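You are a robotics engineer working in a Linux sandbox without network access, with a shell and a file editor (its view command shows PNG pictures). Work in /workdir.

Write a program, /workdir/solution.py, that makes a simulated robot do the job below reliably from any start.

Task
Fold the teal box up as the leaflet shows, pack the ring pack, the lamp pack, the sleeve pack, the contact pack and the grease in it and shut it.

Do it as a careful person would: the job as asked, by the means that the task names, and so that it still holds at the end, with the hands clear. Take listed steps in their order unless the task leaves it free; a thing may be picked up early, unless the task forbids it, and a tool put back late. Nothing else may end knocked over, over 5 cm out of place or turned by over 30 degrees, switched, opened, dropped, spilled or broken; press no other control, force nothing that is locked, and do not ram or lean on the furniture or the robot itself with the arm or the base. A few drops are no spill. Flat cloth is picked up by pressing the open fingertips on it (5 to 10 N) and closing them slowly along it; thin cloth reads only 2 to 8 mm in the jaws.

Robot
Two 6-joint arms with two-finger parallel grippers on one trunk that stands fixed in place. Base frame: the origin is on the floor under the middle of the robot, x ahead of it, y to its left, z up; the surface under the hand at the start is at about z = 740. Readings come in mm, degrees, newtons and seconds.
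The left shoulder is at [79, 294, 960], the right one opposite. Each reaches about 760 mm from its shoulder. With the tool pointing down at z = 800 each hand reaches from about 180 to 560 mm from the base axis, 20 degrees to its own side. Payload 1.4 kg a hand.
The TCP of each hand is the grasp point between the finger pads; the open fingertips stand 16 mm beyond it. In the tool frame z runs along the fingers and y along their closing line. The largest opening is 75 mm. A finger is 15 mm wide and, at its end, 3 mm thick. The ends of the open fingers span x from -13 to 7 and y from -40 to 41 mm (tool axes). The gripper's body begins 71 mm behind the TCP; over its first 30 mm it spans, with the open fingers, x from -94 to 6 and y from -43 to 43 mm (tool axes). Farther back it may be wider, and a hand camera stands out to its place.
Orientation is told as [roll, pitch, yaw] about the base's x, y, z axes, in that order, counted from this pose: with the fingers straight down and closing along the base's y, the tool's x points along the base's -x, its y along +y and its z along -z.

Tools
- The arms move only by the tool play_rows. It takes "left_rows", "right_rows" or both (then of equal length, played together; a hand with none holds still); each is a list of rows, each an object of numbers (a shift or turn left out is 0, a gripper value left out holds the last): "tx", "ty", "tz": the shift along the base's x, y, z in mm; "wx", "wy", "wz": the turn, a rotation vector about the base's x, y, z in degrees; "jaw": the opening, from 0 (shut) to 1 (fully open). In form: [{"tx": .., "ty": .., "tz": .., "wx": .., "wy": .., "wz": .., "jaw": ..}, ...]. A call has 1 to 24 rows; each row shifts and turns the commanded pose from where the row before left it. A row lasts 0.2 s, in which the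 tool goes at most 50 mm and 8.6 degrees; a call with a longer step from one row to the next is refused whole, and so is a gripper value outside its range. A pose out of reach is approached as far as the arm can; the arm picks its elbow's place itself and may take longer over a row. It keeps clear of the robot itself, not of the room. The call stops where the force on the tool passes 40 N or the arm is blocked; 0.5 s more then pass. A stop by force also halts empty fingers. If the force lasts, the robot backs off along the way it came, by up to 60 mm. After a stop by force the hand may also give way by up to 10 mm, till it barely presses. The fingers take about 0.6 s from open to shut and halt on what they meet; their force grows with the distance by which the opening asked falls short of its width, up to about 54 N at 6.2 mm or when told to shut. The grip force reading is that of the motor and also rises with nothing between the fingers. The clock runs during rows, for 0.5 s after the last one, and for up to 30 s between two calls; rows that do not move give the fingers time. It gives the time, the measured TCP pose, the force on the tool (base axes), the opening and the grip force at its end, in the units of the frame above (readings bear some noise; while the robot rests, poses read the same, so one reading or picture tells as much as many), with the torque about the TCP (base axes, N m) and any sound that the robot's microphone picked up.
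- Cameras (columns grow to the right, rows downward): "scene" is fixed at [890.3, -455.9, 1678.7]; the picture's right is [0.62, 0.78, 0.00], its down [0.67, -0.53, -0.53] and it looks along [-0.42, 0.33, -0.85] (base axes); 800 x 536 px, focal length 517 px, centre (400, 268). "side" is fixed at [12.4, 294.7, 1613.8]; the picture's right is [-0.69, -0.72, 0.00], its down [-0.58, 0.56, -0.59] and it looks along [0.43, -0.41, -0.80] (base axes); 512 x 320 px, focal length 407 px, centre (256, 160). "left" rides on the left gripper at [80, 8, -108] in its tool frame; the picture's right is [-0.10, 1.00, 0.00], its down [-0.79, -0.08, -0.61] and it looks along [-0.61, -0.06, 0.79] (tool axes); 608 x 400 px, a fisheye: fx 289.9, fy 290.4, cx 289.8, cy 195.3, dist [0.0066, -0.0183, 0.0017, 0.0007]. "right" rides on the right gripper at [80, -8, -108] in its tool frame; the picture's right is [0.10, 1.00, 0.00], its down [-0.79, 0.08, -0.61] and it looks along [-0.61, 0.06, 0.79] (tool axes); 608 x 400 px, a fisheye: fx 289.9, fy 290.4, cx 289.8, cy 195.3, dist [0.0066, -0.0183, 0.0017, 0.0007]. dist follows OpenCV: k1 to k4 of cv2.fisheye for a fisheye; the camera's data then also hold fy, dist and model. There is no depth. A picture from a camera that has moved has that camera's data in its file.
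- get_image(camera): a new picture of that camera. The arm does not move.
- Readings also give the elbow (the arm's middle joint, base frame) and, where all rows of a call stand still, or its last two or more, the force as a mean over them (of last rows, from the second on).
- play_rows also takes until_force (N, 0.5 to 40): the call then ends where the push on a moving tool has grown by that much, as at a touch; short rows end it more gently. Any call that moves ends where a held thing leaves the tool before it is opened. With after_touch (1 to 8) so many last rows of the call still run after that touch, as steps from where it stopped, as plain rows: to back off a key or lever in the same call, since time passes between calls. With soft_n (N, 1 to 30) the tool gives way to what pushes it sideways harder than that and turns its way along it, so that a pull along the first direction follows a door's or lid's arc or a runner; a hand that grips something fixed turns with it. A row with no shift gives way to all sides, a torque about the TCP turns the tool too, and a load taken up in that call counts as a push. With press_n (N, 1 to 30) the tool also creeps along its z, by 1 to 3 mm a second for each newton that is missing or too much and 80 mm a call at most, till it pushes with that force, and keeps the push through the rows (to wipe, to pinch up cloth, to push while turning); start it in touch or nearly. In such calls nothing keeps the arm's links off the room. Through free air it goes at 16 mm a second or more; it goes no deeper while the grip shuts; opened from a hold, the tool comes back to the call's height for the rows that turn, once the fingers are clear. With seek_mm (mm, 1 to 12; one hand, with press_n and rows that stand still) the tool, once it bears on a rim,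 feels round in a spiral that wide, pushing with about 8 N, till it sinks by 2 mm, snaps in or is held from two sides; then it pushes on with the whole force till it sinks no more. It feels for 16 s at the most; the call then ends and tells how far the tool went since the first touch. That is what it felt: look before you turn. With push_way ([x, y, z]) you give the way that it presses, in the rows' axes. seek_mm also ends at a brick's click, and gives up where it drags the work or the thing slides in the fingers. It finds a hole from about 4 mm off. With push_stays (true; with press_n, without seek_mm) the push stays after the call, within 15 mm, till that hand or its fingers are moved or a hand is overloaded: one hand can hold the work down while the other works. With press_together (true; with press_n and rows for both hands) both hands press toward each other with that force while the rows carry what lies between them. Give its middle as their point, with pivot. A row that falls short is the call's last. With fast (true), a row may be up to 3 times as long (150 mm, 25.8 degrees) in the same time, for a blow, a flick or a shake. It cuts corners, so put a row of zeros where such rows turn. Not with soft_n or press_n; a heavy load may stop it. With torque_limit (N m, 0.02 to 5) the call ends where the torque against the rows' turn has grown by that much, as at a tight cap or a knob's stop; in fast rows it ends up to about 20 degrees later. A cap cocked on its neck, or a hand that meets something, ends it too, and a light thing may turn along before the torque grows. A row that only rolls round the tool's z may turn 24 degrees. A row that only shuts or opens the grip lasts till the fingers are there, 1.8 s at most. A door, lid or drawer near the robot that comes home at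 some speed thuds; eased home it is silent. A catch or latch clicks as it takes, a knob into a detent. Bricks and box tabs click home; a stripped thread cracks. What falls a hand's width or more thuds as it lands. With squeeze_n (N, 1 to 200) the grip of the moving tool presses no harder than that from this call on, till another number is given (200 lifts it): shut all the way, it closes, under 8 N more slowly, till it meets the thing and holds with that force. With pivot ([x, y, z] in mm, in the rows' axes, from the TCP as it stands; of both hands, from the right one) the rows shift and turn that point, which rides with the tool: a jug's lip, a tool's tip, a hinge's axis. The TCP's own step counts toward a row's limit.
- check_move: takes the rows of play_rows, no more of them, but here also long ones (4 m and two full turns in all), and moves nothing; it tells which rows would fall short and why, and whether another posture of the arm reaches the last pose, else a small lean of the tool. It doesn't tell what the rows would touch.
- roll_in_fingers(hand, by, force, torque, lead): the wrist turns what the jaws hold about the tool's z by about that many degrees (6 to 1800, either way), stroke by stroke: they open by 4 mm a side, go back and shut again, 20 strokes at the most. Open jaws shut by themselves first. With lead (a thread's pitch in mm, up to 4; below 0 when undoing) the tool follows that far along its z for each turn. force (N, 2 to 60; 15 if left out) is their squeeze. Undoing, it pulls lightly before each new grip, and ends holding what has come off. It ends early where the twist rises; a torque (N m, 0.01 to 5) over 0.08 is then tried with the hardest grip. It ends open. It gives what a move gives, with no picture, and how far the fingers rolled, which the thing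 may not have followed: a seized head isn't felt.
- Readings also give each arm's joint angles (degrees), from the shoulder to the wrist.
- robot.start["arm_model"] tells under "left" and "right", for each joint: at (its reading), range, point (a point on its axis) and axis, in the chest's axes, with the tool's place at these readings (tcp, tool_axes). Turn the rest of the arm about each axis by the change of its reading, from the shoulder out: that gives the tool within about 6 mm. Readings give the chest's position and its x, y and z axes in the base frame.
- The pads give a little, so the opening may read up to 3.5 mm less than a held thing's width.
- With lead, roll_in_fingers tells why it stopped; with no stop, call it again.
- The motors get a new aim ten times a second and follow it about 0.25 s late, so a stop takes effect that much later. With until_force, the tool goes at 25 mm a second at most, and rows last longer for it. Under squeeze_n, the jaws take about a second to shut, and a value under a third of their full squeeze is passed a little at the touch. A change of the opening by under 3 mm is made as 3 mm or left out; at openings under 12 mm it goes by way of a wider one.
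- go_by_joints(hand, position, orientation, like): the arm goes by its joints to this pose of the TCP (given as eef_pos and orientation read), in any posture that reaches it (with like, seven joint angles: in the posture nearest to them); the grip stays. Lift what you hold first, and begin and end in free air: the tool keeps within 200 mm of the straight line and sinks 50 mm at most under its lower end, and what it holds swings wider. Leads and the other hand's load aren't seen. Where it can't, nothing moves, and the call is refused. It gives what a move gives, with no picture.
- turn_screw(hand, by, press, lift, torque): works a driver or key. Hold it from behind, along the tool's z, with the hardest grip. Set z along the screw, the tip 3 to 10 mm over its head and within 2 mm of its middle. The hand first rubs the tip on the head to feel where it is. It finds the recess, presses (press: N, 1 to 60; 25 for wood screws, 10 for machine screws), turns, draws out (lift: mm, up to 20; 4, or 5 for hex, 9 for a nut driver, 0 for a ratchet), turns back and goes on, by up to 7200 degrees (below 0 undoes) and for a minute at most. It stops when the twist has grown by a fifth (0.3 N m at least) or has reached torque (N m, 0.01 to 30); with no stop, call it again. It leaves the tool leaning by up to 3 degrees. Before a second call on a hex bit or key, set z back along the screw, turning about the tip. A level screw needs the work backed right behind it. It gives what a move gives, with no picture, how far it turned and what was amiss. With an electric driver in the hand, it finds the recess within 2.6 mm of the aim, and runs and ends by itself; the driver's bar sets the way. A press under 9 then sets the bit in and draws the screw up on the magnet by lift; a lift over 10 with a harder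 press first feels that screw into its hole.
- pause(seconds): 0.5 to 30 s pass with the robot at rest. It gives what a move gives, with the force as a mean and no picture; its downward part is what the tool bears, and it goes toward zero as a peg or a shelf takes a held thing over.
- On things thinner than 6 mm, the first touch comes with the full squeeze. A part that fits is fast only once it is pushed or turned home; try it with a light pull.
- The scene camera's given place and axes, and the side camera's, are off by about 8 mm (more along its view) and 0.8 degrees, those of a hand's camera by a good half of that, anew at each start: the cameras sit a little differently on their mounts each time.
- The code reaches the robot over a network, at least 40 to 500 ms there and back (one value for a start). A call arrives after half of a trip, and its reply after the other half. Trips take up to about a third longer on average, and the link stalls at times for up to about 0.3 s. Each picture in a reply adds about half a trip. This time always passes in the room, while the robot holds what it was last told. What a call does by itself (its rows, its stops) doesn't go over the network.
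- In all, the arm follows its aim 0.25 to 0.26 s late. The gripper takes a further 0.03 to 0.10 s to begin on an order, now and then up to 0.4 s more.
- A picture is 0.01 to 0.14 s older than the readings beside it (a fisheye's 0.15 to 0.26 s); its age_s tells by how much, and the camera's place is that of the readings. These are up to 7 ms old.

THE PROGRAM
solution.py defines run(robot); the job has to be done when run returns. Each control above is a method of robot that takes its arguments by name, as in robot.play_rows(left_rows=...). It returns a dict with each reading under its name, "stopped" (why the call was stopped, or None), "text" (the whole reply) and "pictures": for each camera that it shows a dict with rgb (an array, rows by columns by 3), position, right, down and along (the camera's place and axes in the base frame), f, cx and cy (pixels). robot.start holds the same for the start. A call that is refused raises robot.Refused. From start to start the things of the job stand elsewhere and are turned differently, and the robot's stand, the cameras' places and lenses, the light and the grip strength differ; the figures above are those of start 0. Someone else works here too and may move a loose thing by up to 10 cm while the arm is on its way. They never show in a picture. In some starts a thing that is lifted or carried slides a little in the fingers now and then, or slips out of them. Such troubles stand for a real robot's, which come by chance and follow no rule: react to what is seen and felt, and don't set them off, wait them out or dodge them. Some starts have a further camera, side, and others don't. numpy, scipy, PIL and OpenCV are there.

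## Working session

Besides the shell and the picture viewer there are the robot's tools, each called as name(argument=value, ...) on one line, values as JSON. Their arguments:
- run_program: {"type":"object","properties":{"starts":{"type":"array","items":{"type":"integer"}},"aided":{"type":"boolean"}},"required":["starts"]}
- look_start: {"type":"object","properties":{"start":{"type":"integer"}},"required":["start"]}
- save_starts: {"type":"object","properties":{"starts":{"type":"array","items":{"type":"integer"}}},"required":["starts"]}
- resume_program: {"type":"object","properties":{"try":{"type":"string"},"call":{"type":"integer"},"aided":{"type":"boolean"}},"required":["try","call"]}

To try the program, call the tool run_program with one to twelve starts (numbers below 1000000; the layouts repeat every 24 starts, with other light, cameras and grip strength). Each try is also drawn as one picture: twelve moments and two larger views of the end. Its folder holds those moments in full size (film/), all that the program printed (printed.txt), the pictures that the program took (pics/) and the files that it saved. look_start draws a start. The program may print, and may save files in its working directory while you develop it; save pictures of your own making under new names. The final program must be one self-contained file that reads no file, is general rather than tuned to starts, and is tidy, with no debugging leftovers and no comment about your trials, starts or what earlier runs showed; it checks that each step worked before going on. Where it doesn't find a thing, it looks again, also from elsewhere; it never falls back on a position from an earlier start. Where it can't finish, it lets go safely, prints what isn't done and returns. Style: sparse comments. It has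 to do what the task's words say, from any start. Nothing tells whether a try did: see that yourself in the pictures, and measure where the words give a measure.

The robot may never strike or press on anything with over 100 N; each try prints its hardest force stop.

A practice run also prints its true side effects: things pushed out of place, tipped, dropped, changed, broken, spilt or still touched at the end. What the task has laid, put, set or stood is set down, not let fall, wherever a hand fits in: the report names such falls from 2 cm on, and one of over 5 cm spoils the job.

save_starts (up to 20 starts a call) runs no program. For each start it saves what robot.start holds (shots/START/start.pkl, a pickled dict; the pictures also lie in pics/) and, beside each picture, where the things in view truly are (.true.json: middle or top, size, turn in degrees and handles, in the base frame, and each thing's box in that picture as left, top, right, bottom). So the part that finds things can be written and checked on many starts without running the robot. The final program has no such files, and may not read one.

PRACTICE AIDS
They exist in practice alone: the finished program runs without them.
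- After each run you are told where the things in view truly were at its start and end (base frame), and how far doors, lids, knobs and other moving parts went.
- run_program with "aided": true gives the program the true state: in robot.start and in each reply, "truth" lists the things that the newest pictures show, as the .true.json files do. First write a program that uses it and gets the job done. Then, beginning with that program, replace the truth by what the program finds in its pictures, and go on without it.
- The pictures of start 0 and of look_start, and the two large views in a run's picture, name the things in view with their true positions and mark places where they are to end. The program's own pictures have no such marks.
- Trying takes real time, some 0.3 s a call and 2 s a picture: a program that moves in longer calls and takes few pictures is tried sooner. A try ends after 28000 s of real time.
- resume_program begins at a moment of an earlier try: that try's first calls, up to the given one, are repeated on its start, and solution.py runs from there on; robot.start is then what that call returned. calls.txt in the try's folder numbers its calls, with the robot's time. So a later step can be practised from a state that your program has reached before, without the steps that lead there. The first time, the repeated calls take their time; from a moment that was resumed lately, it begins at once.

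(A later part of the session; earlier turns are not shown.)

View /workdir/view/a.png

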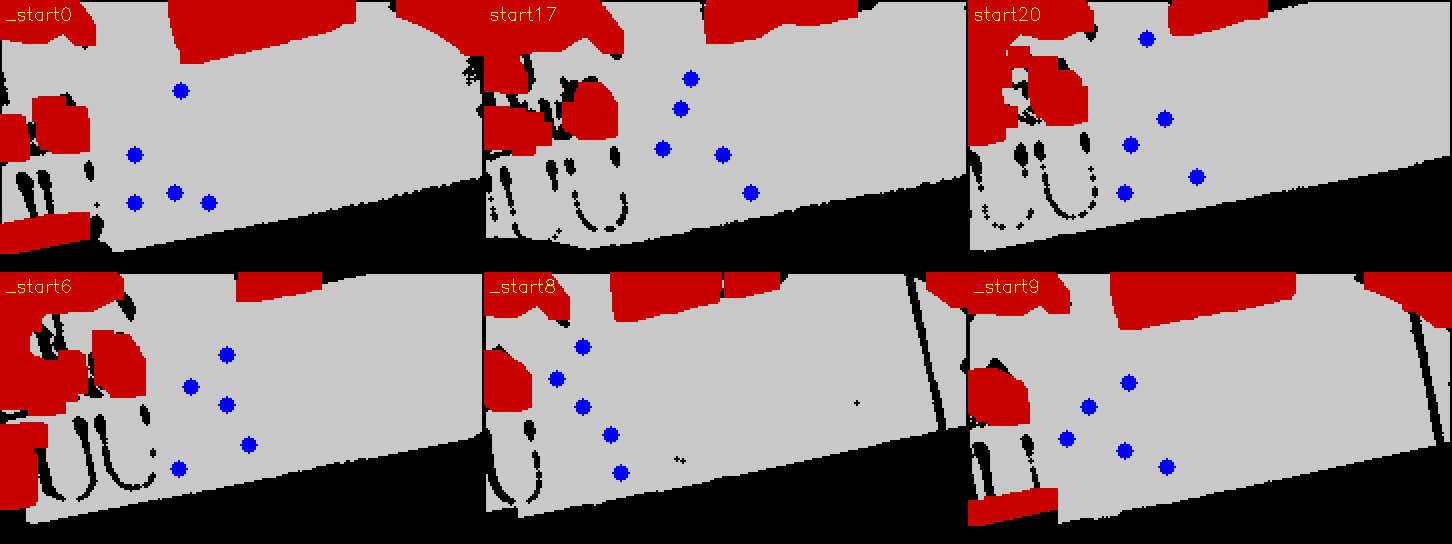

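```bash
cd /workdir; ls; wc -l src/*.py dev/*.py
```

```text
dev
geo.py
pics
runs
shots
solution.py
src
src_old_ctx9
start0
view
   256 src/a_core.py
    76 src/b_model.py
   248 src/c_vision.py
   126 src/d_hands.py
   262 src/e_goods.py
   358 src/f_fold.py
    80 src/g_job.py
    23 dev/aik.py
    12 dev/brief.py
    93 dev/build.py
    36 dev/cal.py
    56 dev/cal2.py
    60 dev/cal3.py
    29 dev/cal4.py
    41 dev/calib.py
    43 dev/clash.py
    21 dev/col.py
    49 dev/e1.py
   120 dev/e2.py
   187 dev/e3.py
   198 dev/e4.py
    13 dev/ev.py
    97 dev/exp.py
    63 dev/flat.py
    95 dev/geom.py
    33 dev/kin.py
     8 dev/lay.py
     8 dev/m.py
    15 dev/mont.py
     8 dev/p_.py
    12 dev/pl.py
    15 dev/r1.py
    16 dev/reach.py
    26 dev/rect.py
    75 dev/rig.py
    51 dev/rig2.py
    19 dev/s1.py
    13 dev/s2.py
    16 dev/s3.py
    13 dev/s4.py
    23 dev/s5.py
    20 dev/scan.py
    10 dev/stiff.py
    14 dev/stub.py
    11 dev/t.py
     5 dev/t2.py
    16 dev/t3.py
    17 dev/t4.py
    14 dev/top.py
    12 dev/top2.py
    23 dev/util.py
    10 dev/v1.py
    19 dev/v2.py
    12 dev/v3.py
    21 dev/v4.py
  3197 total
```

```bash
cd /workdir; cat src/a_core.py src/b_model.py
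```

```text
import contextlib
import itertools

import cv2
import numpy as np
from scipy import ndimage
from scipy.optimize import least_squares
from scipy.spatial import cKDTree
from scipy.spatial.transform import Rotation

TABLE = 740.0
X, Y, Z = np.eye(3)
HANDS = ("left", "right")


class Trouble(Exception):
    """A step did not work."""


# ---------------------------------------------------------------- geometry

def vec(*a):
    return np.array(a, float)


def unit(v):
    return v / (np.linalg.norm(v) + 1e-12)


def turn(axis, deg):
    x, y, z = axis
    K = np.array([[0, -z, y], [z, 0, -x], [-y, x, 0]])
    a = np.radians(deg)
    return np.eye(3) + np.sin(a) * K + (1 - np.cos(a)) * K @ K


def rotvec(v):
    return turn(unit(v), np.linalg.norm(v))


def logrot(R):
    return Rotation.from_matrix(R).as_rotvec(degrees=True)


def heading(deg):
    return turn(Z, deg) @ X


def bearing(v):
    return np.degrees(np.arctan2(v[1], v[0]))


def wrap(deg):
    return (deg + 180) % 360 - 180


def tool(body, tilt=0, toward=0):
    """Fingers down, the gripper's body toward one bearing, the tips tilted toward another."""
    return turn(heading(toward - 90), tilt) @ turn(Z, body) @ np.diag([-1.0, 1, -1])


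# ---------------------------------------------------------------- arms

TIP = vec(0, 0, 16)
STIFFNESS = vec(80, 80, 80, 10, 10, 10)   # N m / rad
BENDING = vec(0, .07, .08, .4, .45, 0)    # degrees / N m that the readings miss
MOST_GIVE = 100.0                         # mm; much more counts as a blocked arm
REST = vec(0, 0, 90, 0, 90, 0)
ALONG, WALL = heading(102), -672.0        # the arms keep to the left of this plane


class Arm:
    """Kinematics of one arm. errors: joint offsets, shift, camera shift, camera turn."""

    def __init__(self, name):
        self.name = name
        self.sign = s = 1 if name == "right" else -1
        self.base = vec(60, -300 * s, 960)
        self.points = self.base + [[0, 0, 0], [20, 0, 0], [20, 0, 264], [265, 0, 324], [339, 0, 324], [339, 0, 324]]
        self.axes = np.array([Z * s, Y, Y, Y, -Z * s, X * s])
        self.errors = np.zeros(15)
        self.q = self.aim = None
        self.lag = np.zeros(6)

    def chain(self, q):
        R, t, P, A = np.eye(3), np.zeros(3), [], []
        for point, axis, angle in zip(self.points, self.axes, q - REST):
            P.append(R @ point + t)
            A.append(R @ axis)
            R = R @ turn(axis, angle)
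            t = P[-1] - R @ point
        return R @ (self.base + [505.3, 0, 280]) + t, R @ turn(Y, 90), np.array(P), np.array(A)

    def fk(self, q):
        return self.chain(q)[:2]

    def ik(self, p, R):
        """Joint angles, and the room that is left to the nearest limit."""
        x, _, z = R.T
        wrist = p - 166.3 * z - 44 * x
        out = heading(bearing(wrist - self.base))
        pitch = np.arctan2(-z[2], z @ out)
        up = out * np.sin(pitch) + Z * np.cos(pitch)
        J = wrist - self.base - 74 * (out * np.cos(pitch) - Z * np.sin(pitch)) - 20 * out
        span = np.linalg.norm(J)
        a, b, d = 264, 252.2, np.clip(span, 20, 515)
        q2 = 90 - np.degrees(np.arctan2(J[2], J @ out) + np.arccos((a * a + d * d - b * b) / (2 * a * d)))
        q3 = 193.76 - np.degrees(np.arccos((a * a + b * b - d * d) / (2 * a * b)))
        q4 = np.degrees(pitch) - q2 - q3 + 90
        side = self.sign * np.degrees(np.arcsin(z @ np.cross(Z, out)))
        q6 = self.sign * np.degrees(np.arctan2(x @ np.cross(up, z), -x @ up))
        room = min((510 - span) / 2, 88 - abs(q4), 75 - abs(side), 118 - abs(q6), 165 - q3,
                   (p[0] + R[0] @ [80, 0, -108] - 190) / 3, (p[0] + R[0] @ [-94, 0, -90] - 165) / 3,
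                   (wrist[0] - 180) / 3, (J[0] + 20 * out[0] - 132) / 2,
                   (min((wrist + 110 * up) @ ALONG, wrist @ ALONG - 20) - WALL - 40) / 3)
        return vec(self.sign * bearing(out), q2, q3, q4, 90 - side, q6), room

    def sag(self, q):
        p, R, P, A = self.chain(q)
        loads = ((P[1:3].mean(0), 1.2, 1), (P[2:4].mean(0), 1.0, 2), (P[4], .5, 3), (p + R @ [-44, 0, -110], 1.0, 5))
        torque = sum(np.cross(at - P, -9.81e-3 * kg * Z) * (np.arange(6) <= last)[:, None] for at, kg, last in loads)
        return BENDING * (torque * A).sum(1)

    def shift(self, errors):
        q = vec(0, 20, 90, 70, 90, 0)
        return errors[6:9] + self.fk(q)[0] - self.fk(q + np.r_[0, 0, 0, errors[3:6]])[0]

    def true_pose(self, q, errors=None):
        errors = self.errors if errors is None else errors
        p, R = self.fk(q + errors[:6] + self.sag(q))
        return p + self.shift(errors), R

    def command(self, point, R, at=TIP, force=None):
        """Joint aim that puts the tool's point `at` on `point` while it pushes with `force`."""
        q = self.ik(point - R @ at - self.shift(self.errors), R)[0] - self.errors[:6]
        q = q - self.sag(q) + self.lag
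        if force is not None:
            p, R, P, A = self.chain(q)
            give = np.degrees(np.cross(A, p + R @ at - P) @ force / 1000 / STIFFNESS)
            q = q + give * min(1, MOST_GIVE / (np.linalg.norm(self.fk(q + give)[0] - p) + 1e-9))
        return q


class Way:
    """A waypoint: where the tool's point `at` goes, its axes, the opening in mm and the push."""

    def __init__(self, point=None, R=None, jaw=None, force=None, at=None):
        self.point, self.R, self.jaw, self.force, self.at = point, R, jaw, force, at


class Motion:
    """Moves the hands along waypoints that are given in a frame on the table."""

    def __init__(self, robot):
        self.robot = robot
        self.arms = {h: Arm(h) for h in HANDS}
        self.origin, self.axes = vec(0, 0, TABLE), np.eye(3)
        self.read, self.clicks = {}, 0
        self.take(robot.start)
        self.want = {}
        for h in HANDS:
            self.resync(h)

    def take(self, reply):
        self.read.update(reply)
        for h, arm in self.arms.items():
            if h + "_eef_pos" in reply:
                R = Rotation.from_euler("xyz", reply[h + "_orientation"], degrees=True).as_matrix() @ tool(0)
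                arm.q = arm.ik(vec(*reply[h + "_eef_pos"]), R)[0]
        return reply

    def call(self, name, **args):
        reply = getattr(self.robot, name)(**args)
        self.clicks += reply["text"].count("click")
        return self.take(reply)

    def resync(self, h):
        arm = self.arms[h]
        arm.aim, arm.lag = arm.fk(arm.q), np.zeros(6)
        p, R = arm.true_pose(arm.q)
        self.want[h] = Way(p + R @ TIP, R, at=TIP)

    def trim(self, h):
        """Makes up for what the joints trail by, as long as the hand goes on the same way."""
        arm = self.arms[h]
        arm.lag = np.clip(arm.ik(*arm.aim)[0] - arm.q, -2.5, 2.5)

    def world(self, p):
        return self.origin + self.axes @ p

    def local(self, p):
        return (p - self.origin) @ self.axes

    def tip(self, h, at=TIP):
        p, R = self.arms[h].true_pose(self.arms[h].q)
        return self.local(p + R @ at)

    def resolve(self, h, way):
        """Fills what the waypoint leaves out from the one before, and gives the joint aim."""
        last = self.want[h]
        at = last.at if way.at is None else way.at
        point = last.point + last.R @ (at - last.at) if way.point is None else self.world(way.point)
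        R = last.R if way.R is None else self.axes @ way.R
        force = None if way.force is None else self.axes @ way.force
        self.want[h] = Way(point, R, way.jaw, force, at)
        return self.arms[h].command(point, R, at, force)

    def go(self, step=45, **hands):
        """Straight lines, at most `step` mm a row."""
        paths = {}
        for h in HANDS:
            p, R = self.arms[h].aim
            for way in hands.pop(h, ()):
                p1, R1 = self.arms[h].fk(self.resolve(h, way))
                w = logrot(R1 @ R.T)
                n = int(max(np.linalg.norm(p1 - p) / step, np.linalg.norm(w) / 8)) + 1
                paths.setdefault(h, []).extend(
                    (p + (p1 - p) * k / n, rotvec(w * k / n) @ R, way.jaw) for k in range(1, n + 1))
                p, R = p1, R1
        self.play(paths, **hands)

    def fly(self, **hands):
        """Through free air, by the joints."""
        paths = {}
        for h, ways in hands.items():
            arm = self.arms[h]
            q, arm.lag = arm.ik(*arm.aim)[0], np.zeros(6)
            for way in ways:
                q1 = self.resolve(h, way)
                for n in range(1, 80):
                    poses = [arm.fk(q + (q1 - q) * k / n) for k in range(n + 1)]
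                    if all(np.linalg.norm(a[0] - b[0]) < 48 and np.trace(a[1] @ b[1].T) > 2.9785
                           for a, b in zip(poses, poses[1:])):
                        break
                paths.setdefault(h, []).extend((*pose, way.jaw) for pose in poses[1:])
                q = q1
        self.play(paths)

    def play(self, paths, **options):
        for first in range(0, max(map(len, paths.values())), 24):
            parts = {h: path[first:first + 24] for h, path in paths.items() if len(path) > first}
            args = {}
            for h, part in parts.items():
                arm, rows = self.arms[h], []
                for p, R, jaw in part:
                    step = np.r_[p - arm.aim[0], logrot(R @ arm.aim[1].T)]
                    rows.append(dict(zip(("tx", "ty", "tz", "wx", "wy", "wz"), np.round(step, 4).tolist())))
                    if jaw is not None:
                        rows[-1]["jaw"] = float(np.clip(jaw / 75, 0, 1))
                    arm.aim = p, R
                args[h + "_rows"] = rows + [{"tx": 0.0}] * (max(map(len, parts.values())) - len(rows))
            reply = self.call("play_rows", **args, **options)
            if reply["stopped"] or "out of reach" in reply["text"]:
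                for h in parts:
                    self.resync(h)
                raise Trouble(reply["stopped"] or "a pose was out of reach")
# ---------------------------------------------------------------- the box and the goods
# Box frame: origin under the middle of the base, x to the near side, y to the lid.

def mirrored(half):
    return half + [(-x, y) for x, y in half[::-1]]


END = {1: "near", -1: "far"}
PANELS = {  # parent, a point of the crease, bearing away from the crease, outline
    "base": (None, (0, 0), 0, mirrored([(101.5, -86.8), (101.5, 86.4)])),
    "front": ("base", (0, -86.8), 270, mirrored([(102, -86.8), (102, -139.7)])),
    "rim": ("front", (0, -139.7), 270, mirrored([(98.5, -139.7), (98.5, -146.5)])),
    "inner": ("rim", (0, -146.5), 270,
              mirrored([(98.5, -146.5), (96, -198.5), (74, -198.5), (72, -201.5), (41, -201.5), (39, -198.5)])),
    "back": ("base", (0, 86.4), 90, mirrored([(102, 86.4), (102, 139.2)])),
    "lid": ("back", (0, 139.2), 90, mirrored([(97.1, 139.2), (97.1, 303)])),
    "flap": ("lid", (0, 303), 90, mirrored([(92, 303), (81, 350)])),
}
for s, end in END.items():
    PANELS[end + " side"] = ("base", (101.5 * s, 0), 90 - 90 * s,
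                             [(x * s, y) for x, y in ((101.5, -84), (155, -84), (155, 84), (101.5, 84))])
    PANELS[end + " wing"] = ("lid", (97.1 * s, 240), 90 - 90 * s, [
        (x * s, y) for x, y in ((97.1, 146), (110, 151), (122, 162), (133, 178), (143, 198), (143, 281), (97.1, 297))])
    for t, which in ((-1, " front ear"), (1, " back ear")):
        PANELS[end + which] = (end + " side", (124 * s, 83 * t), 90 * t, [
            (x * s, y * t) for x, y in ((105, 83), (105, 143.5), (143, 143.5), (153.5, 123), (153.5, 83))])
NAMES = list(PANELS)
CARD = 3.0

GOODS = {  # length, width, height, hue, place in the box
    "ring pack": (66, 48, 20, 214, (-48, 42)),
    "grease": (49, 49, 21, 139, (46, 44)),
    "sleeve pack": (60, 36, 20, 3, (-56, -29)),
    "contact pack": (64, 32, 18, 268, (57, -28)),
    "lamp pack": (66, 40, 22, 47, (1, -28)),
}


def crease(name):
    _, point, out, _ = PANELS[name]
    return vec(*point, CARD / 2), out


class Blank:
    """Points round the edge of each panel, and where they go as the creases turn."""

    def __init__(self):
        self.parent = [NAMES.index(PANELS[n][0] or n) for n in NAMES]
        self.pivot = np.array([crease(n)[0] for n in NAMES])
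        self.axis = np.array([heading(crease(n)[1] - 90) for n in NAMES])
        self.carries = np.eye(len(NAMES), dtype=bool)
        rings = []
        for k, name in enumerate(NAMES):
            self.carries[k] |= self.carries[self.parent[k]]
            corners = np.array([(x, y, CARD / 2) for x, y in PANELS[name][3]])
            rings.append(np.concatenate([np.linspace(a, b, int(np.linalg.norm(b - a) / 7) + 1, endpoint=False)
                                         for a, b in zip(corners, np.roll(corners, -1, 0))]))
        self.points = np.concatenate(rings)
        self.panel = np.repeat(np.arange(len(rings)), [len(r) for r in rings])
        self.rings = [np.flatnonzero(self.panel == k) for k in range(len(rings))]
        self.after = np.concatenate([np.roll(r, -1) for r in self.rings])
        self.before = np.concatenate([np.roll(r, 1) for r in self.rings])

    def fold(self, origin, axes, angles):
        """The points, and each panel's axes and pivot. angles[0] belongs to the base and is idle."""
        R, t = [axes], [origin]
        for k in range(1, len(NAMES)):
            j = self.parent[k]
            R.append(R[j] @ turn(self.axis[k], angles[k]))
            t.append(t[j] + (R[j] - R[k]) @ self.pivot[k])
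        R, t = np.array(R), np.array(t)
        return (np.einsum("nij,nj->ni", R[self.panel], self.points) + t[self.panel], R,
                np.einsum("nij,nj->ni", R, self.pivot) + t)


BLANK = Blank()
```

```bash
cd /workdir; cat src/c_vision.py src/d_hands.py
```

```text
# ---------------------------------------------------------------- pictures

def sample(image, uv):
    return ndimage.map_coordinates(image, [uv[..., 1], uv[..., 0]], order=1, mode="nearest")


class View:
    """A picture, sorted into card and background. A camera's pose is (place, axes as columns)."""

    def __init__(self, picture, hand=None, arm=None):
        self.picture, self.hand = picture, hand
        self.pose = vec(*picture["position"]), np.array([picture[k] for k in ("right", "down", "along")], float).T
        if hand:
            self.q = arm.q
            p, R = arm.fk(arm.q)
            self.mount = (self.pose[0] - p) @ R, R.T @ self.pose[1]
        self.rgb = cv2.GaussianBlur(picture["rgb"].astype(np.float32), (0, 0), .8)
        self.hue, self.sat, self.val = cv2.split(cv2.cvtColor(self.rgb, cv2.COLOR_RGB2HSV))
        beige = (self.hue > 15) & (self.hue < 80) & (self.sat > .04) & (self.sat < .5)
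        bright = self.val[beige & (self.val > 90)]
        self.light = np.median(bright) if bright.size else 150
        self.ground = beige & (self.val > .38 * self.light)
        self.teal = (abs(self.hue - 180) < 19) & (self.sat > .33) & (self.val > .1 * self.light)
        self.vote = (self.teal * 1.0 - self.ground)[::2, ::2].astype(np.float32)

    def project(self, P, pose):
        c, k = (P - pose[0]) @ pose[1], self.picture
        if k.get("model") == "fisheye":
            r = np.hypot(c[..., 0], c[..., 1]) + 1e-9
            angle = np.arctan2(r, c[..., 2])
            scale = angle * np.polyval([*k["dist"][::-1], 1], np.minimum(angle, 1.4) ** 2) / r
        else:
            scale = 1 / np.maximum(c[..., 2], 20)
        return c[..., :2] * scale[..., None] * (k["f"], k.get("fy", k["f"])) + (k["cx"], k["cy"])

    def onto(self, uv, pose, z):
        """Where the pixel's ray meets a level plane."""
        k = self.picture
        xy = (uv - (k["cx"], k["cy"])) / (k["f"], k.get("fy", k["f"]))
        r = np.hypot(*xy) + 1e-9
        ray = pose[1] @ np.r_[xy, r / np.tan(r) if k.get("model") == "fisheye" else 1]
        return pose[0] + ray * (z - pose[0][2]) / min(ray[2], -.02)

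    def inside(self, uv, margin=2):
        return ((uv > margin) & (uv < np.array(self.val.shape[::-1]) - 1 - margin)).all(-1)

    def edges(self):
        """Points where card borders on background, with the outward normals."""
        mask = self.teal.astype(np.uint8)
        loops = [c[:, 0] for c in cv2.findContours(mask, cv2.RETR_LIST, cv2.CHAIN_APPROX_NONE)[0] if len(c) > 40]
        uv = np.concatenate(loops + [np.zeros((1, 2))]).astype(float)
        gy, gx = np.gradient(cv2.GaussianBlur(mask.astype(np.float32), (0, 0), 1.5))
        normal = -np.stack([sample(gx, uv), sample(gy, uv)], 1)
        normal /= np.linalg.norm(normal, axis=1)[:, None] + 1e-9
        steps = np.arange(-3.5, 3.6, .5)
        red = sample(self.rgb[..., 0], uv[:, None] + normal[:, None] * steps[:, None])
        rise = np.clip((red - red[:, :1]) / np.maximum(red[:, -1:] - red[:, :1], 1), 0, 1)
        good = (red[:, -1] > red[:, 0] + 15) & (sample(self.ground * 1.0, uv + 4 * normal) > .5) & self.inside(uv, 4)
        offset = 3.5 - (rise[:, 1:] + rise[:, :-1]).sum(1) / 4
        return (uv + normal * offset[:, None])[good], normal[good]

    def cover(self, uv, shrink=1):
        mask = np.zeros(self.teal[::shrink, ::shrink].shape, np.uint8)
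        corners = np.round(uv * 4 / shrink).astype(np.int32)
        for ring in BLANK.rings:
            cv2.fillPoly(mask, [corners[ring]], 1, shift=2)
        return mask

    def overlap(self, P, pose):
        return float(self.vote.ravel() @ self.cover(self.project(P, pose), 2).ravel())

    def outline(self, P, R, pose):
        """The blank's silhouette: indices of its points, their places on the card's face and outward normals."""
        uv = self.project(P, pose)
        along = uv[BLANK.after] - uv[BLANK.before]
        normal = along[:, ::-1] * (1, -1) / (np.linalg.norm(along, axis=1)[:, None] + 1e-9)
        mask = self.cover(uv)
        ahead, behind = (sample(mask, uv + normal * d) > 0 for d in (2.5, -2.5))
        index = np.flatnonzero((ahead != behind) & self.inside(uv, 5))
        normal = normal[index] * np.where(ahead[index], -1, 1)[:, None]
        half = R[BLANK.panel[index], :, 2] * CARD / 2
        outward = np.sign(((self.project(P[index] + half, pose) - uv[index]) * normal).sum(1))
        return index, P[index] + half * outward[:, None], normal

    def spot(self, name, pose, z):
        """Places (misfit, x, y, yaw) where one of the goods may lie at height z."""
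        length, width, height, hue, _ = GOODS[name]
        off = abs(wrap(self.hue - hue))
        mask = (off < 17) & (self.sat > (.58 if name == "lamp pack" else .36)) & (self.val > .16 * self.light)
        mask = cv2.medianBlur(mask.astype(np.uint8), 3)
        count, labels, stats, _ = cv2.connectedComponentsWithStats(cv2.dilate(mask, np.ones((7, 7), np.uint8)))
        ways = np.array([heading(a)[:2] for a in range(0, 360, 15)])
        if length == width:
            body = np.array([heading(a) * width / 2 + Z * h for a in range(0, 360, 15) for h in (height - 6, height)])
        else:
            body = np.array([(x * length, y * width, h) for x in (-.5, .5) for y in (-.5, .5) for h in (1, height)])
        found = []
        for k in np.argsort(-stats[1:, 4])[:4] + 1:
            uv = np.argwhere((labels == k) & (mask > 0))[:, ::-1]
            middle = self.onto(uv.mean(0), pose, z + height * .8)
            scale = np.linalg.norm(middle - pose[0]) / self.picture["f"]
            if not .12 < len(uv) * scale ** 2 / (length * width) < 2:
                continue
            reach = (uv @ ways.T).max(0) + 1

            def misfit(x):
                P = body @ turn(Z, x[2]).T + (x[0], x[1], z)
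                return ((self.project(P, pose) @ ways.T).max(0) - reach) * scale

            fits = [least_squares(misfit, (*middle[:2], yaw), loss="soft_l1", max_nfev=12)
                    for yaw in ((0,) if length == width else (0, 60, 120))]
            best = min(fits, key=lambda f: f.cost)
            found.append((float(np.sqrt(np.mean(best.fun ** 2))), *best.x))
        return sorted(found)


# ---------------------------------------------------------------- keeping track

ARM_DOUBT = [.4, .7, .7, 4, 1.3, 2.8, 3, 3, 3, 4, 3, 4, .4, .4, .4]
SLOT = {"left": slice(0, 15), "right": slice(15, 30)}
BOX, SHAKE, LIFT, BENDS = slice(30, 33), slice(33, 39), slice(39, 42), slice(42, None)


class Eyes(Motion):
    """Fits the blank's outline to each picture. One Kalman filter holds both arms' errors and the box's place."""

    def __init__(self, robot):
        super().__init__(robot)
        self.state = np.zeros(33)
        self.cov = np.diag(np.square(ARM_DOUBT * 2 + [300, 300, 90]))
        self.angles = dict.fromkeys(NAMES, 0.0)
        self.doubt = dict.fromkeys(NAMES, .7)

    def view(self, h):
        return View(self.call("get_image", camera=h)["pictures"][h], h, self.arms[h])

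    def camera(self, view, state=None):
        state = self.state if state is None else state
        if not view.hand:
            return view.pose
        errors = state[SLOT[view.hand]]
        p, R = self.arms[view.hand].true_pose(view.q, errors)
        return p + R @ (view.mount[0] + errors[9:12]), R @ rotvec(errors[12:]) @ view.mount[1]

    def put(self, x, y, yaw):
        self.state[BOX] = x, y, yaw
        self.origin, self.axes = vec(x, y, TABLE), turn(Z, yaw)

    def unsure(self, mm):
        self.cov[BOX, BOX] += np.diag([mm, mm, mm / 2.5]) ** 2

    def expect(self, name, angle, doubt):
        self.angles[name], self.doubt[name] = angle, doubt

    @staticmethod
    def folded(x):
        z, roll, pitch = x[LIFT]
        return BLANK.fold(vec(x[30], x[31], TABLE + z), turn(Z, x[32]) @ rotvec(vec(roll, pitch, 0)), x[BENDS])

    def search(self, view, x, spread):
        """Moves and folds the blank, one number at a time, till it covers what is teal."""
        pose, x, start = self.camera(view, x), x.copy(), x.copy()
        free = [k for k in range(30, len(x)) if (k < 33 and spread[k] > 1) or (k >= 42 and spread[k] > 9)]

        def score(x):
            return view.overlap(self.folded(x)[0], pose) - 6 * np.sum(((x - start)[free] / spread[free]) ** 2)

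        best = score(x)
        for share in (1, .5, .25):
            for _ in range(8):
                before = best
                for k in free:
                    for step in np.array((1, -1) if k < 33 else (1, -1, 2, -2)) * share * min(spread[k], 12 if k == 32 else 40):
                        trial = x.copy()
                        trial[k] += step
                        if (value := score(trial)) > best:
                            best, x = value, trial
                if best == before:
                    break
        return x, best

    def fit(self, view, rough=False):
        """Takes in one picture. False, and nothing is changed, if the outline doesn't fit."""
        shake = [.8] * 3 + [.2] * 3 if view.hand else [9] * 3 + [.9] * 3
        lift = [.3, .1, .1] if max(self.angles.values()) < 40 else [1.5, .8, .8]
        prior = np.r_[self.state, np.zeros(9), [self.angles[n] for n in NAMES]]
        spread = np.r_[np.sqrt(np.diag(self.cov)), shake, lift, [self.doubt[n] for n in NAMES]]
        weight = np.diag(spread ** -2.0)
        weight[:33, :33] = np.linalg.inv(self.cov)
        x = self.search(view, prior, spread)[0]
        uv, normal = view.edges()
        if len(uv) < 60:
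            return False
        tree = cKDTree(np.c_[uv, normal * 12])
        twist = np.zeros((6, len(x)))
        twist[:, SHAKE] = np.eye(6)
        for turn_no, scale in enumerate((30, 20, 14, 10) * bool(rough) + (8, 6, 5, 4, 3, 2, 2, 1.5, 1.5, 1.2)):
            place, axes = self.camera(view, x)
            if view.hand and turn_no % 5 == 0:
                for k in range(len(x))[SLOT[view.hand]]:
                    p, R = self.camera(view, x + .2 * (np.arange(len(x)) == k))
                    twist[:, k] = np.r_[p - place, logrot(R @ axes.T)] / .2
            pose = place + x[SHAKE][:3], rotvec(x[SHAKE][3:]) @ axes
            P, R, pivots = self.folded(x)
            index, P, n = view.outline(P, R, pose)
            at = view.project(P, pose)
            apart, nearest = tree.query(np.c_[at, n * 12])
            miss = ((at - uv[nearest]) * n).sum(1)
            trust = (apart < 3 * scale + 4) / (1 + (miss / scale) ** 2) ** 2
            g = np.stack([((view.project(P + e * .1, pose) - at) * n).sum(1) / .1 for e in (X, Y, Z)], 1)
            lever = np.radians(np.cross(P - vec(x[30], x[31], TABLE), g))
            J = -np.c_[g, np.radians(np.cross(P - pose[0], g))] @ twist
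            J[:, BOX], J[:, LIFT] = np.c_[g[:, :2], lever[:, 2]], np.c_[g[:, 2], (lever @ R[0])[:, :2]]
            hinge = np.einsum("kij,kj->ki", R, BLANK.axis)
            J[:, BENDS] = np.radians(np.cross(P, g) @ hinge.T - g @ np.cross(hinge, pivots).T) * BLANK.carries[BLANK.panel[index]]
            J[:, BENDS.start] = 0
            w = trust / max(.7, scale / 3) ** 2 / max(1, trust.sum() / 50)
            H = weight + J.T @ (J * w[:, None])
            x = x - np.linalg.solve(H, J.T @ (w * miss) + weight @ (x - prior))
        outside, inside = (sample(view.vote, (at + n * d) / 2) for d in (5, -5))
        matched = (apart < 7) & (abs(miss) < 2.5)
        against = ~matched & ((outside > .5) | (inside < -.5))
        self.quality = matched.sum(), against.sum()
        if matched.sum() < 25 or against.sum() > .6 * matched.sum():
            return False
        cov = np.linalg.inv(H)
        self.state, self.cov = x[:33], cov[:33, :33]
        self.put(*x[BOX])
        for h, arm in self.arms.items():
            arm.errors = self.state[SLOT[h]].copy()
        for name, angle, variance in zip(NAMES, x[BENDS], np.diag(cov)[BENDS]):
            self.expect(name, angle, min(self.doubt[name], 3 * np.sqrt(variance) + 2))
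        return True

    def discover(self, view):
        """Looks for the flat blank anywhere in the picture."""
        count, _, stats, middles = cv2.connectedComponentsWithStats(view.teal.astype(np.uint8))
        if count < 2:
            return False
        middle = view.onto(middles[1 + np.argmax(stats[1:, 4])], self.camera(view), TABLE)
        x, spread = np.r_[self.state, np.zeros(9 + len(NAMES))], np.zeros(42 + len(NAMES))
        spread[BOX] = 40
        tries = []
        for yaw in range(0, 360, 30):
            x[BOX] = *(middle - 70 * heading(yaw + 90))[:2], yaw
            tries.append(self.search(view, x, spread))
        self.put(*max(tries, key=lambda t: t[1])[0][BOX])
        return self.fit(view, rough=True)
# ---------------------------------------------------------------- small moves

HULL = np.array([(x, y, -71) for x in (-94, 6) for y in (-43, 43)] + [(102, y, z) for y in (-26, 26) for z in (-90, -130)])


def finger(side, jaw):
    return TIP + Y * side * jaw / 2


def astride(out, body, roll, pitch):
    """Jaws closing along bearing `out`; roll lifts the outer finger, pitch leans along the crease."""
    return turn(heading(out - 90), roll) @ tool(out + body, pitch, out + 90)


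def landing(p):
    return [Way(p + Z * 14), Way(p + Z * 7), Way(p + Z), Way(p - Z * 4)]


def backed(way, mm, jaw):
    return Way(way.point - way.R[:, 2] * mm, way.R, jaw, at=way.at)


class Hands(Eyes):
    def __init__(self, robot):
        super().__init__(robot)
        self.holding = {}

    def radial(self, h, p):
        d = (self.world(p) - self.arms[h].base) @ self.axes
        return bearing(d), np.hypot(d[0], d[1])

    def lean(self, h, p):
        a, r = self.radial(h, p)
        return tool(a, np.clip((r - 350) / 6.5, -8, 42), a)

    def ease(self, h, *ways):
        """Room of the waypoints to the joints' limits and to the table; more than 9 is no better."""
        arm, room = self.arms[h], 9
        for way in ways:
            R, p = self.axes @ way.R, self.world(way.point)
            aim = arm.fk(arm.command(p, R, way.at, None if way.force is None else self.axes @ way.force))
            tcp = p - R @ way.at
            room = min(room, arm.ik(*aim)[1], arm.ik(tcp, R)[1] - 3, (HULL @ R[2]).min() + tcp[2] - TABLE - 12)
        return room

    def easiest(self, h, ways, cost, *choices):
        """Of all combinations of the choices, the one whose waypoints are reached best for its cost."""
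        best = -np.inf, None
        for option in sorted(itertools.product(*choices), key=lambda o: cost(*o)):
            if 9 - cost(*option) > best[0]:
                best = max(best, (self.ease(h, *ways(*option)) - cost(*option), option), key=lambda b: b[0])
        return best[1]

    def placed(self, p, R, jaw=None):
        """A waypoint given in the robot's frame."""
        return Way(self.local(p), self.axes.T @ R, jaw, at=TIP)

    def offset(self, x, y, yaw):
        return self.local(vec(x, y, TABLE)), wrap(yaw - self.state[BOX][2])

    def opening(self, h):
        return self.read[h + "_opening"]

    def shut_jaws(self, h, force=200):
        self.go(**{h: [Way(jaw=0)] * 4}, squeeze_n=force)
        self.arms[h].lag = np.zeros(6)
        return self.opening(h)

    def pinch(self, h, what):
        if self.shut_jaws(h) < 1.2:
            raise Trouble("missed the " + what)

    def hold(self, h, p, press, R=None):
        """Presses the box to the table with the shut fingertips."""
        if self.holding.get(h) != tuple(p):
            self.rise(h)
            self.fly(**{h: [Way(p + Z * 95, self.lean(h, p) if R is None else R, 0, at=TIP)]})
            self.go(**{h: landing(p) + [Way(p, force=-Z * press)]}, step=20)
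            self.holding[h] = tuple(p)

    def rise(self, *hands):
        ways = {h: [Way(), Way(self.tip(h) * [1, 1, 0] + Z * 110, at=TIP)] for h in hands if self.tip(h)[2] < 80}
        for h in hands:
            self.holding.pop(h, None)
        if ways:
            self.go(**ways, step=35)

    def park(self, *hands):
        self.rise(*hands)
        self.fly(**{h: [self.placed(vec(330, -300 * self.arms[h].sign, 930), tool(20 * self.arms[h].sign))] for h in hands})

    def urge(self, h, way, u, extra=0, within=2.5, most=35):
        """Aims beyond the waypoint, along u, till the soft arm has got there."""
        for _ in range(4):
            self.go(**{h: [Way(way.point + u * extra, way.R, way.jaw, way.force, way.at)]}, step=10)
            short = (way.point - self.tip(h, self.want[h].at)) @ u
            if short < within or extra == most:
                break
            extra = min(extra + short * 1.1, most)
        return extra

    def above(self, h, p):
        """Waypoints to a pose from which the hand's camera looks down on p."""
        a = self.radial(h, p)[0]

        def ways(tilt, near):
            return [Way(p + heading(a) * (near - 21 - 3.6 * tilt) + Z * 175, tool(a, tilt, a), at=TIP)]

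        return ways(*self.easiest(h, ways, lambda tilt, near: abs(tilt - 14) / 8 + abs(near) / 15,
                                  (-6, 4, 14, 24, 34), (-40, 0, 40, 80))) + [Way()] * 2

    def look(self, h, x=0, y=0, moved=3):
        """Finds the box anew from above one of its points; if that fails, from round about."""
        self.unsure(moved)
        self.rise(h)
        for attempt, (dx, dy) in enumerate(((0, 0), (-40, 30), (40, 60))):
            self.fly(**{h: self.above(h, vec(x + dx, y - dy * self.arms[h].sign, 0))})
            if self.fit(self.view(h), rough=moved > 15 or attempt > 0):
                return
            self.unsure(30)
        raise Trouble("lost sight of the box")

    def measure(self, h, name, guess, doubt, x, y, moved=3):
        self.expect(name, guess, doubt)
        self.look(h, x, y, moved)
        return self.angles[name]
```

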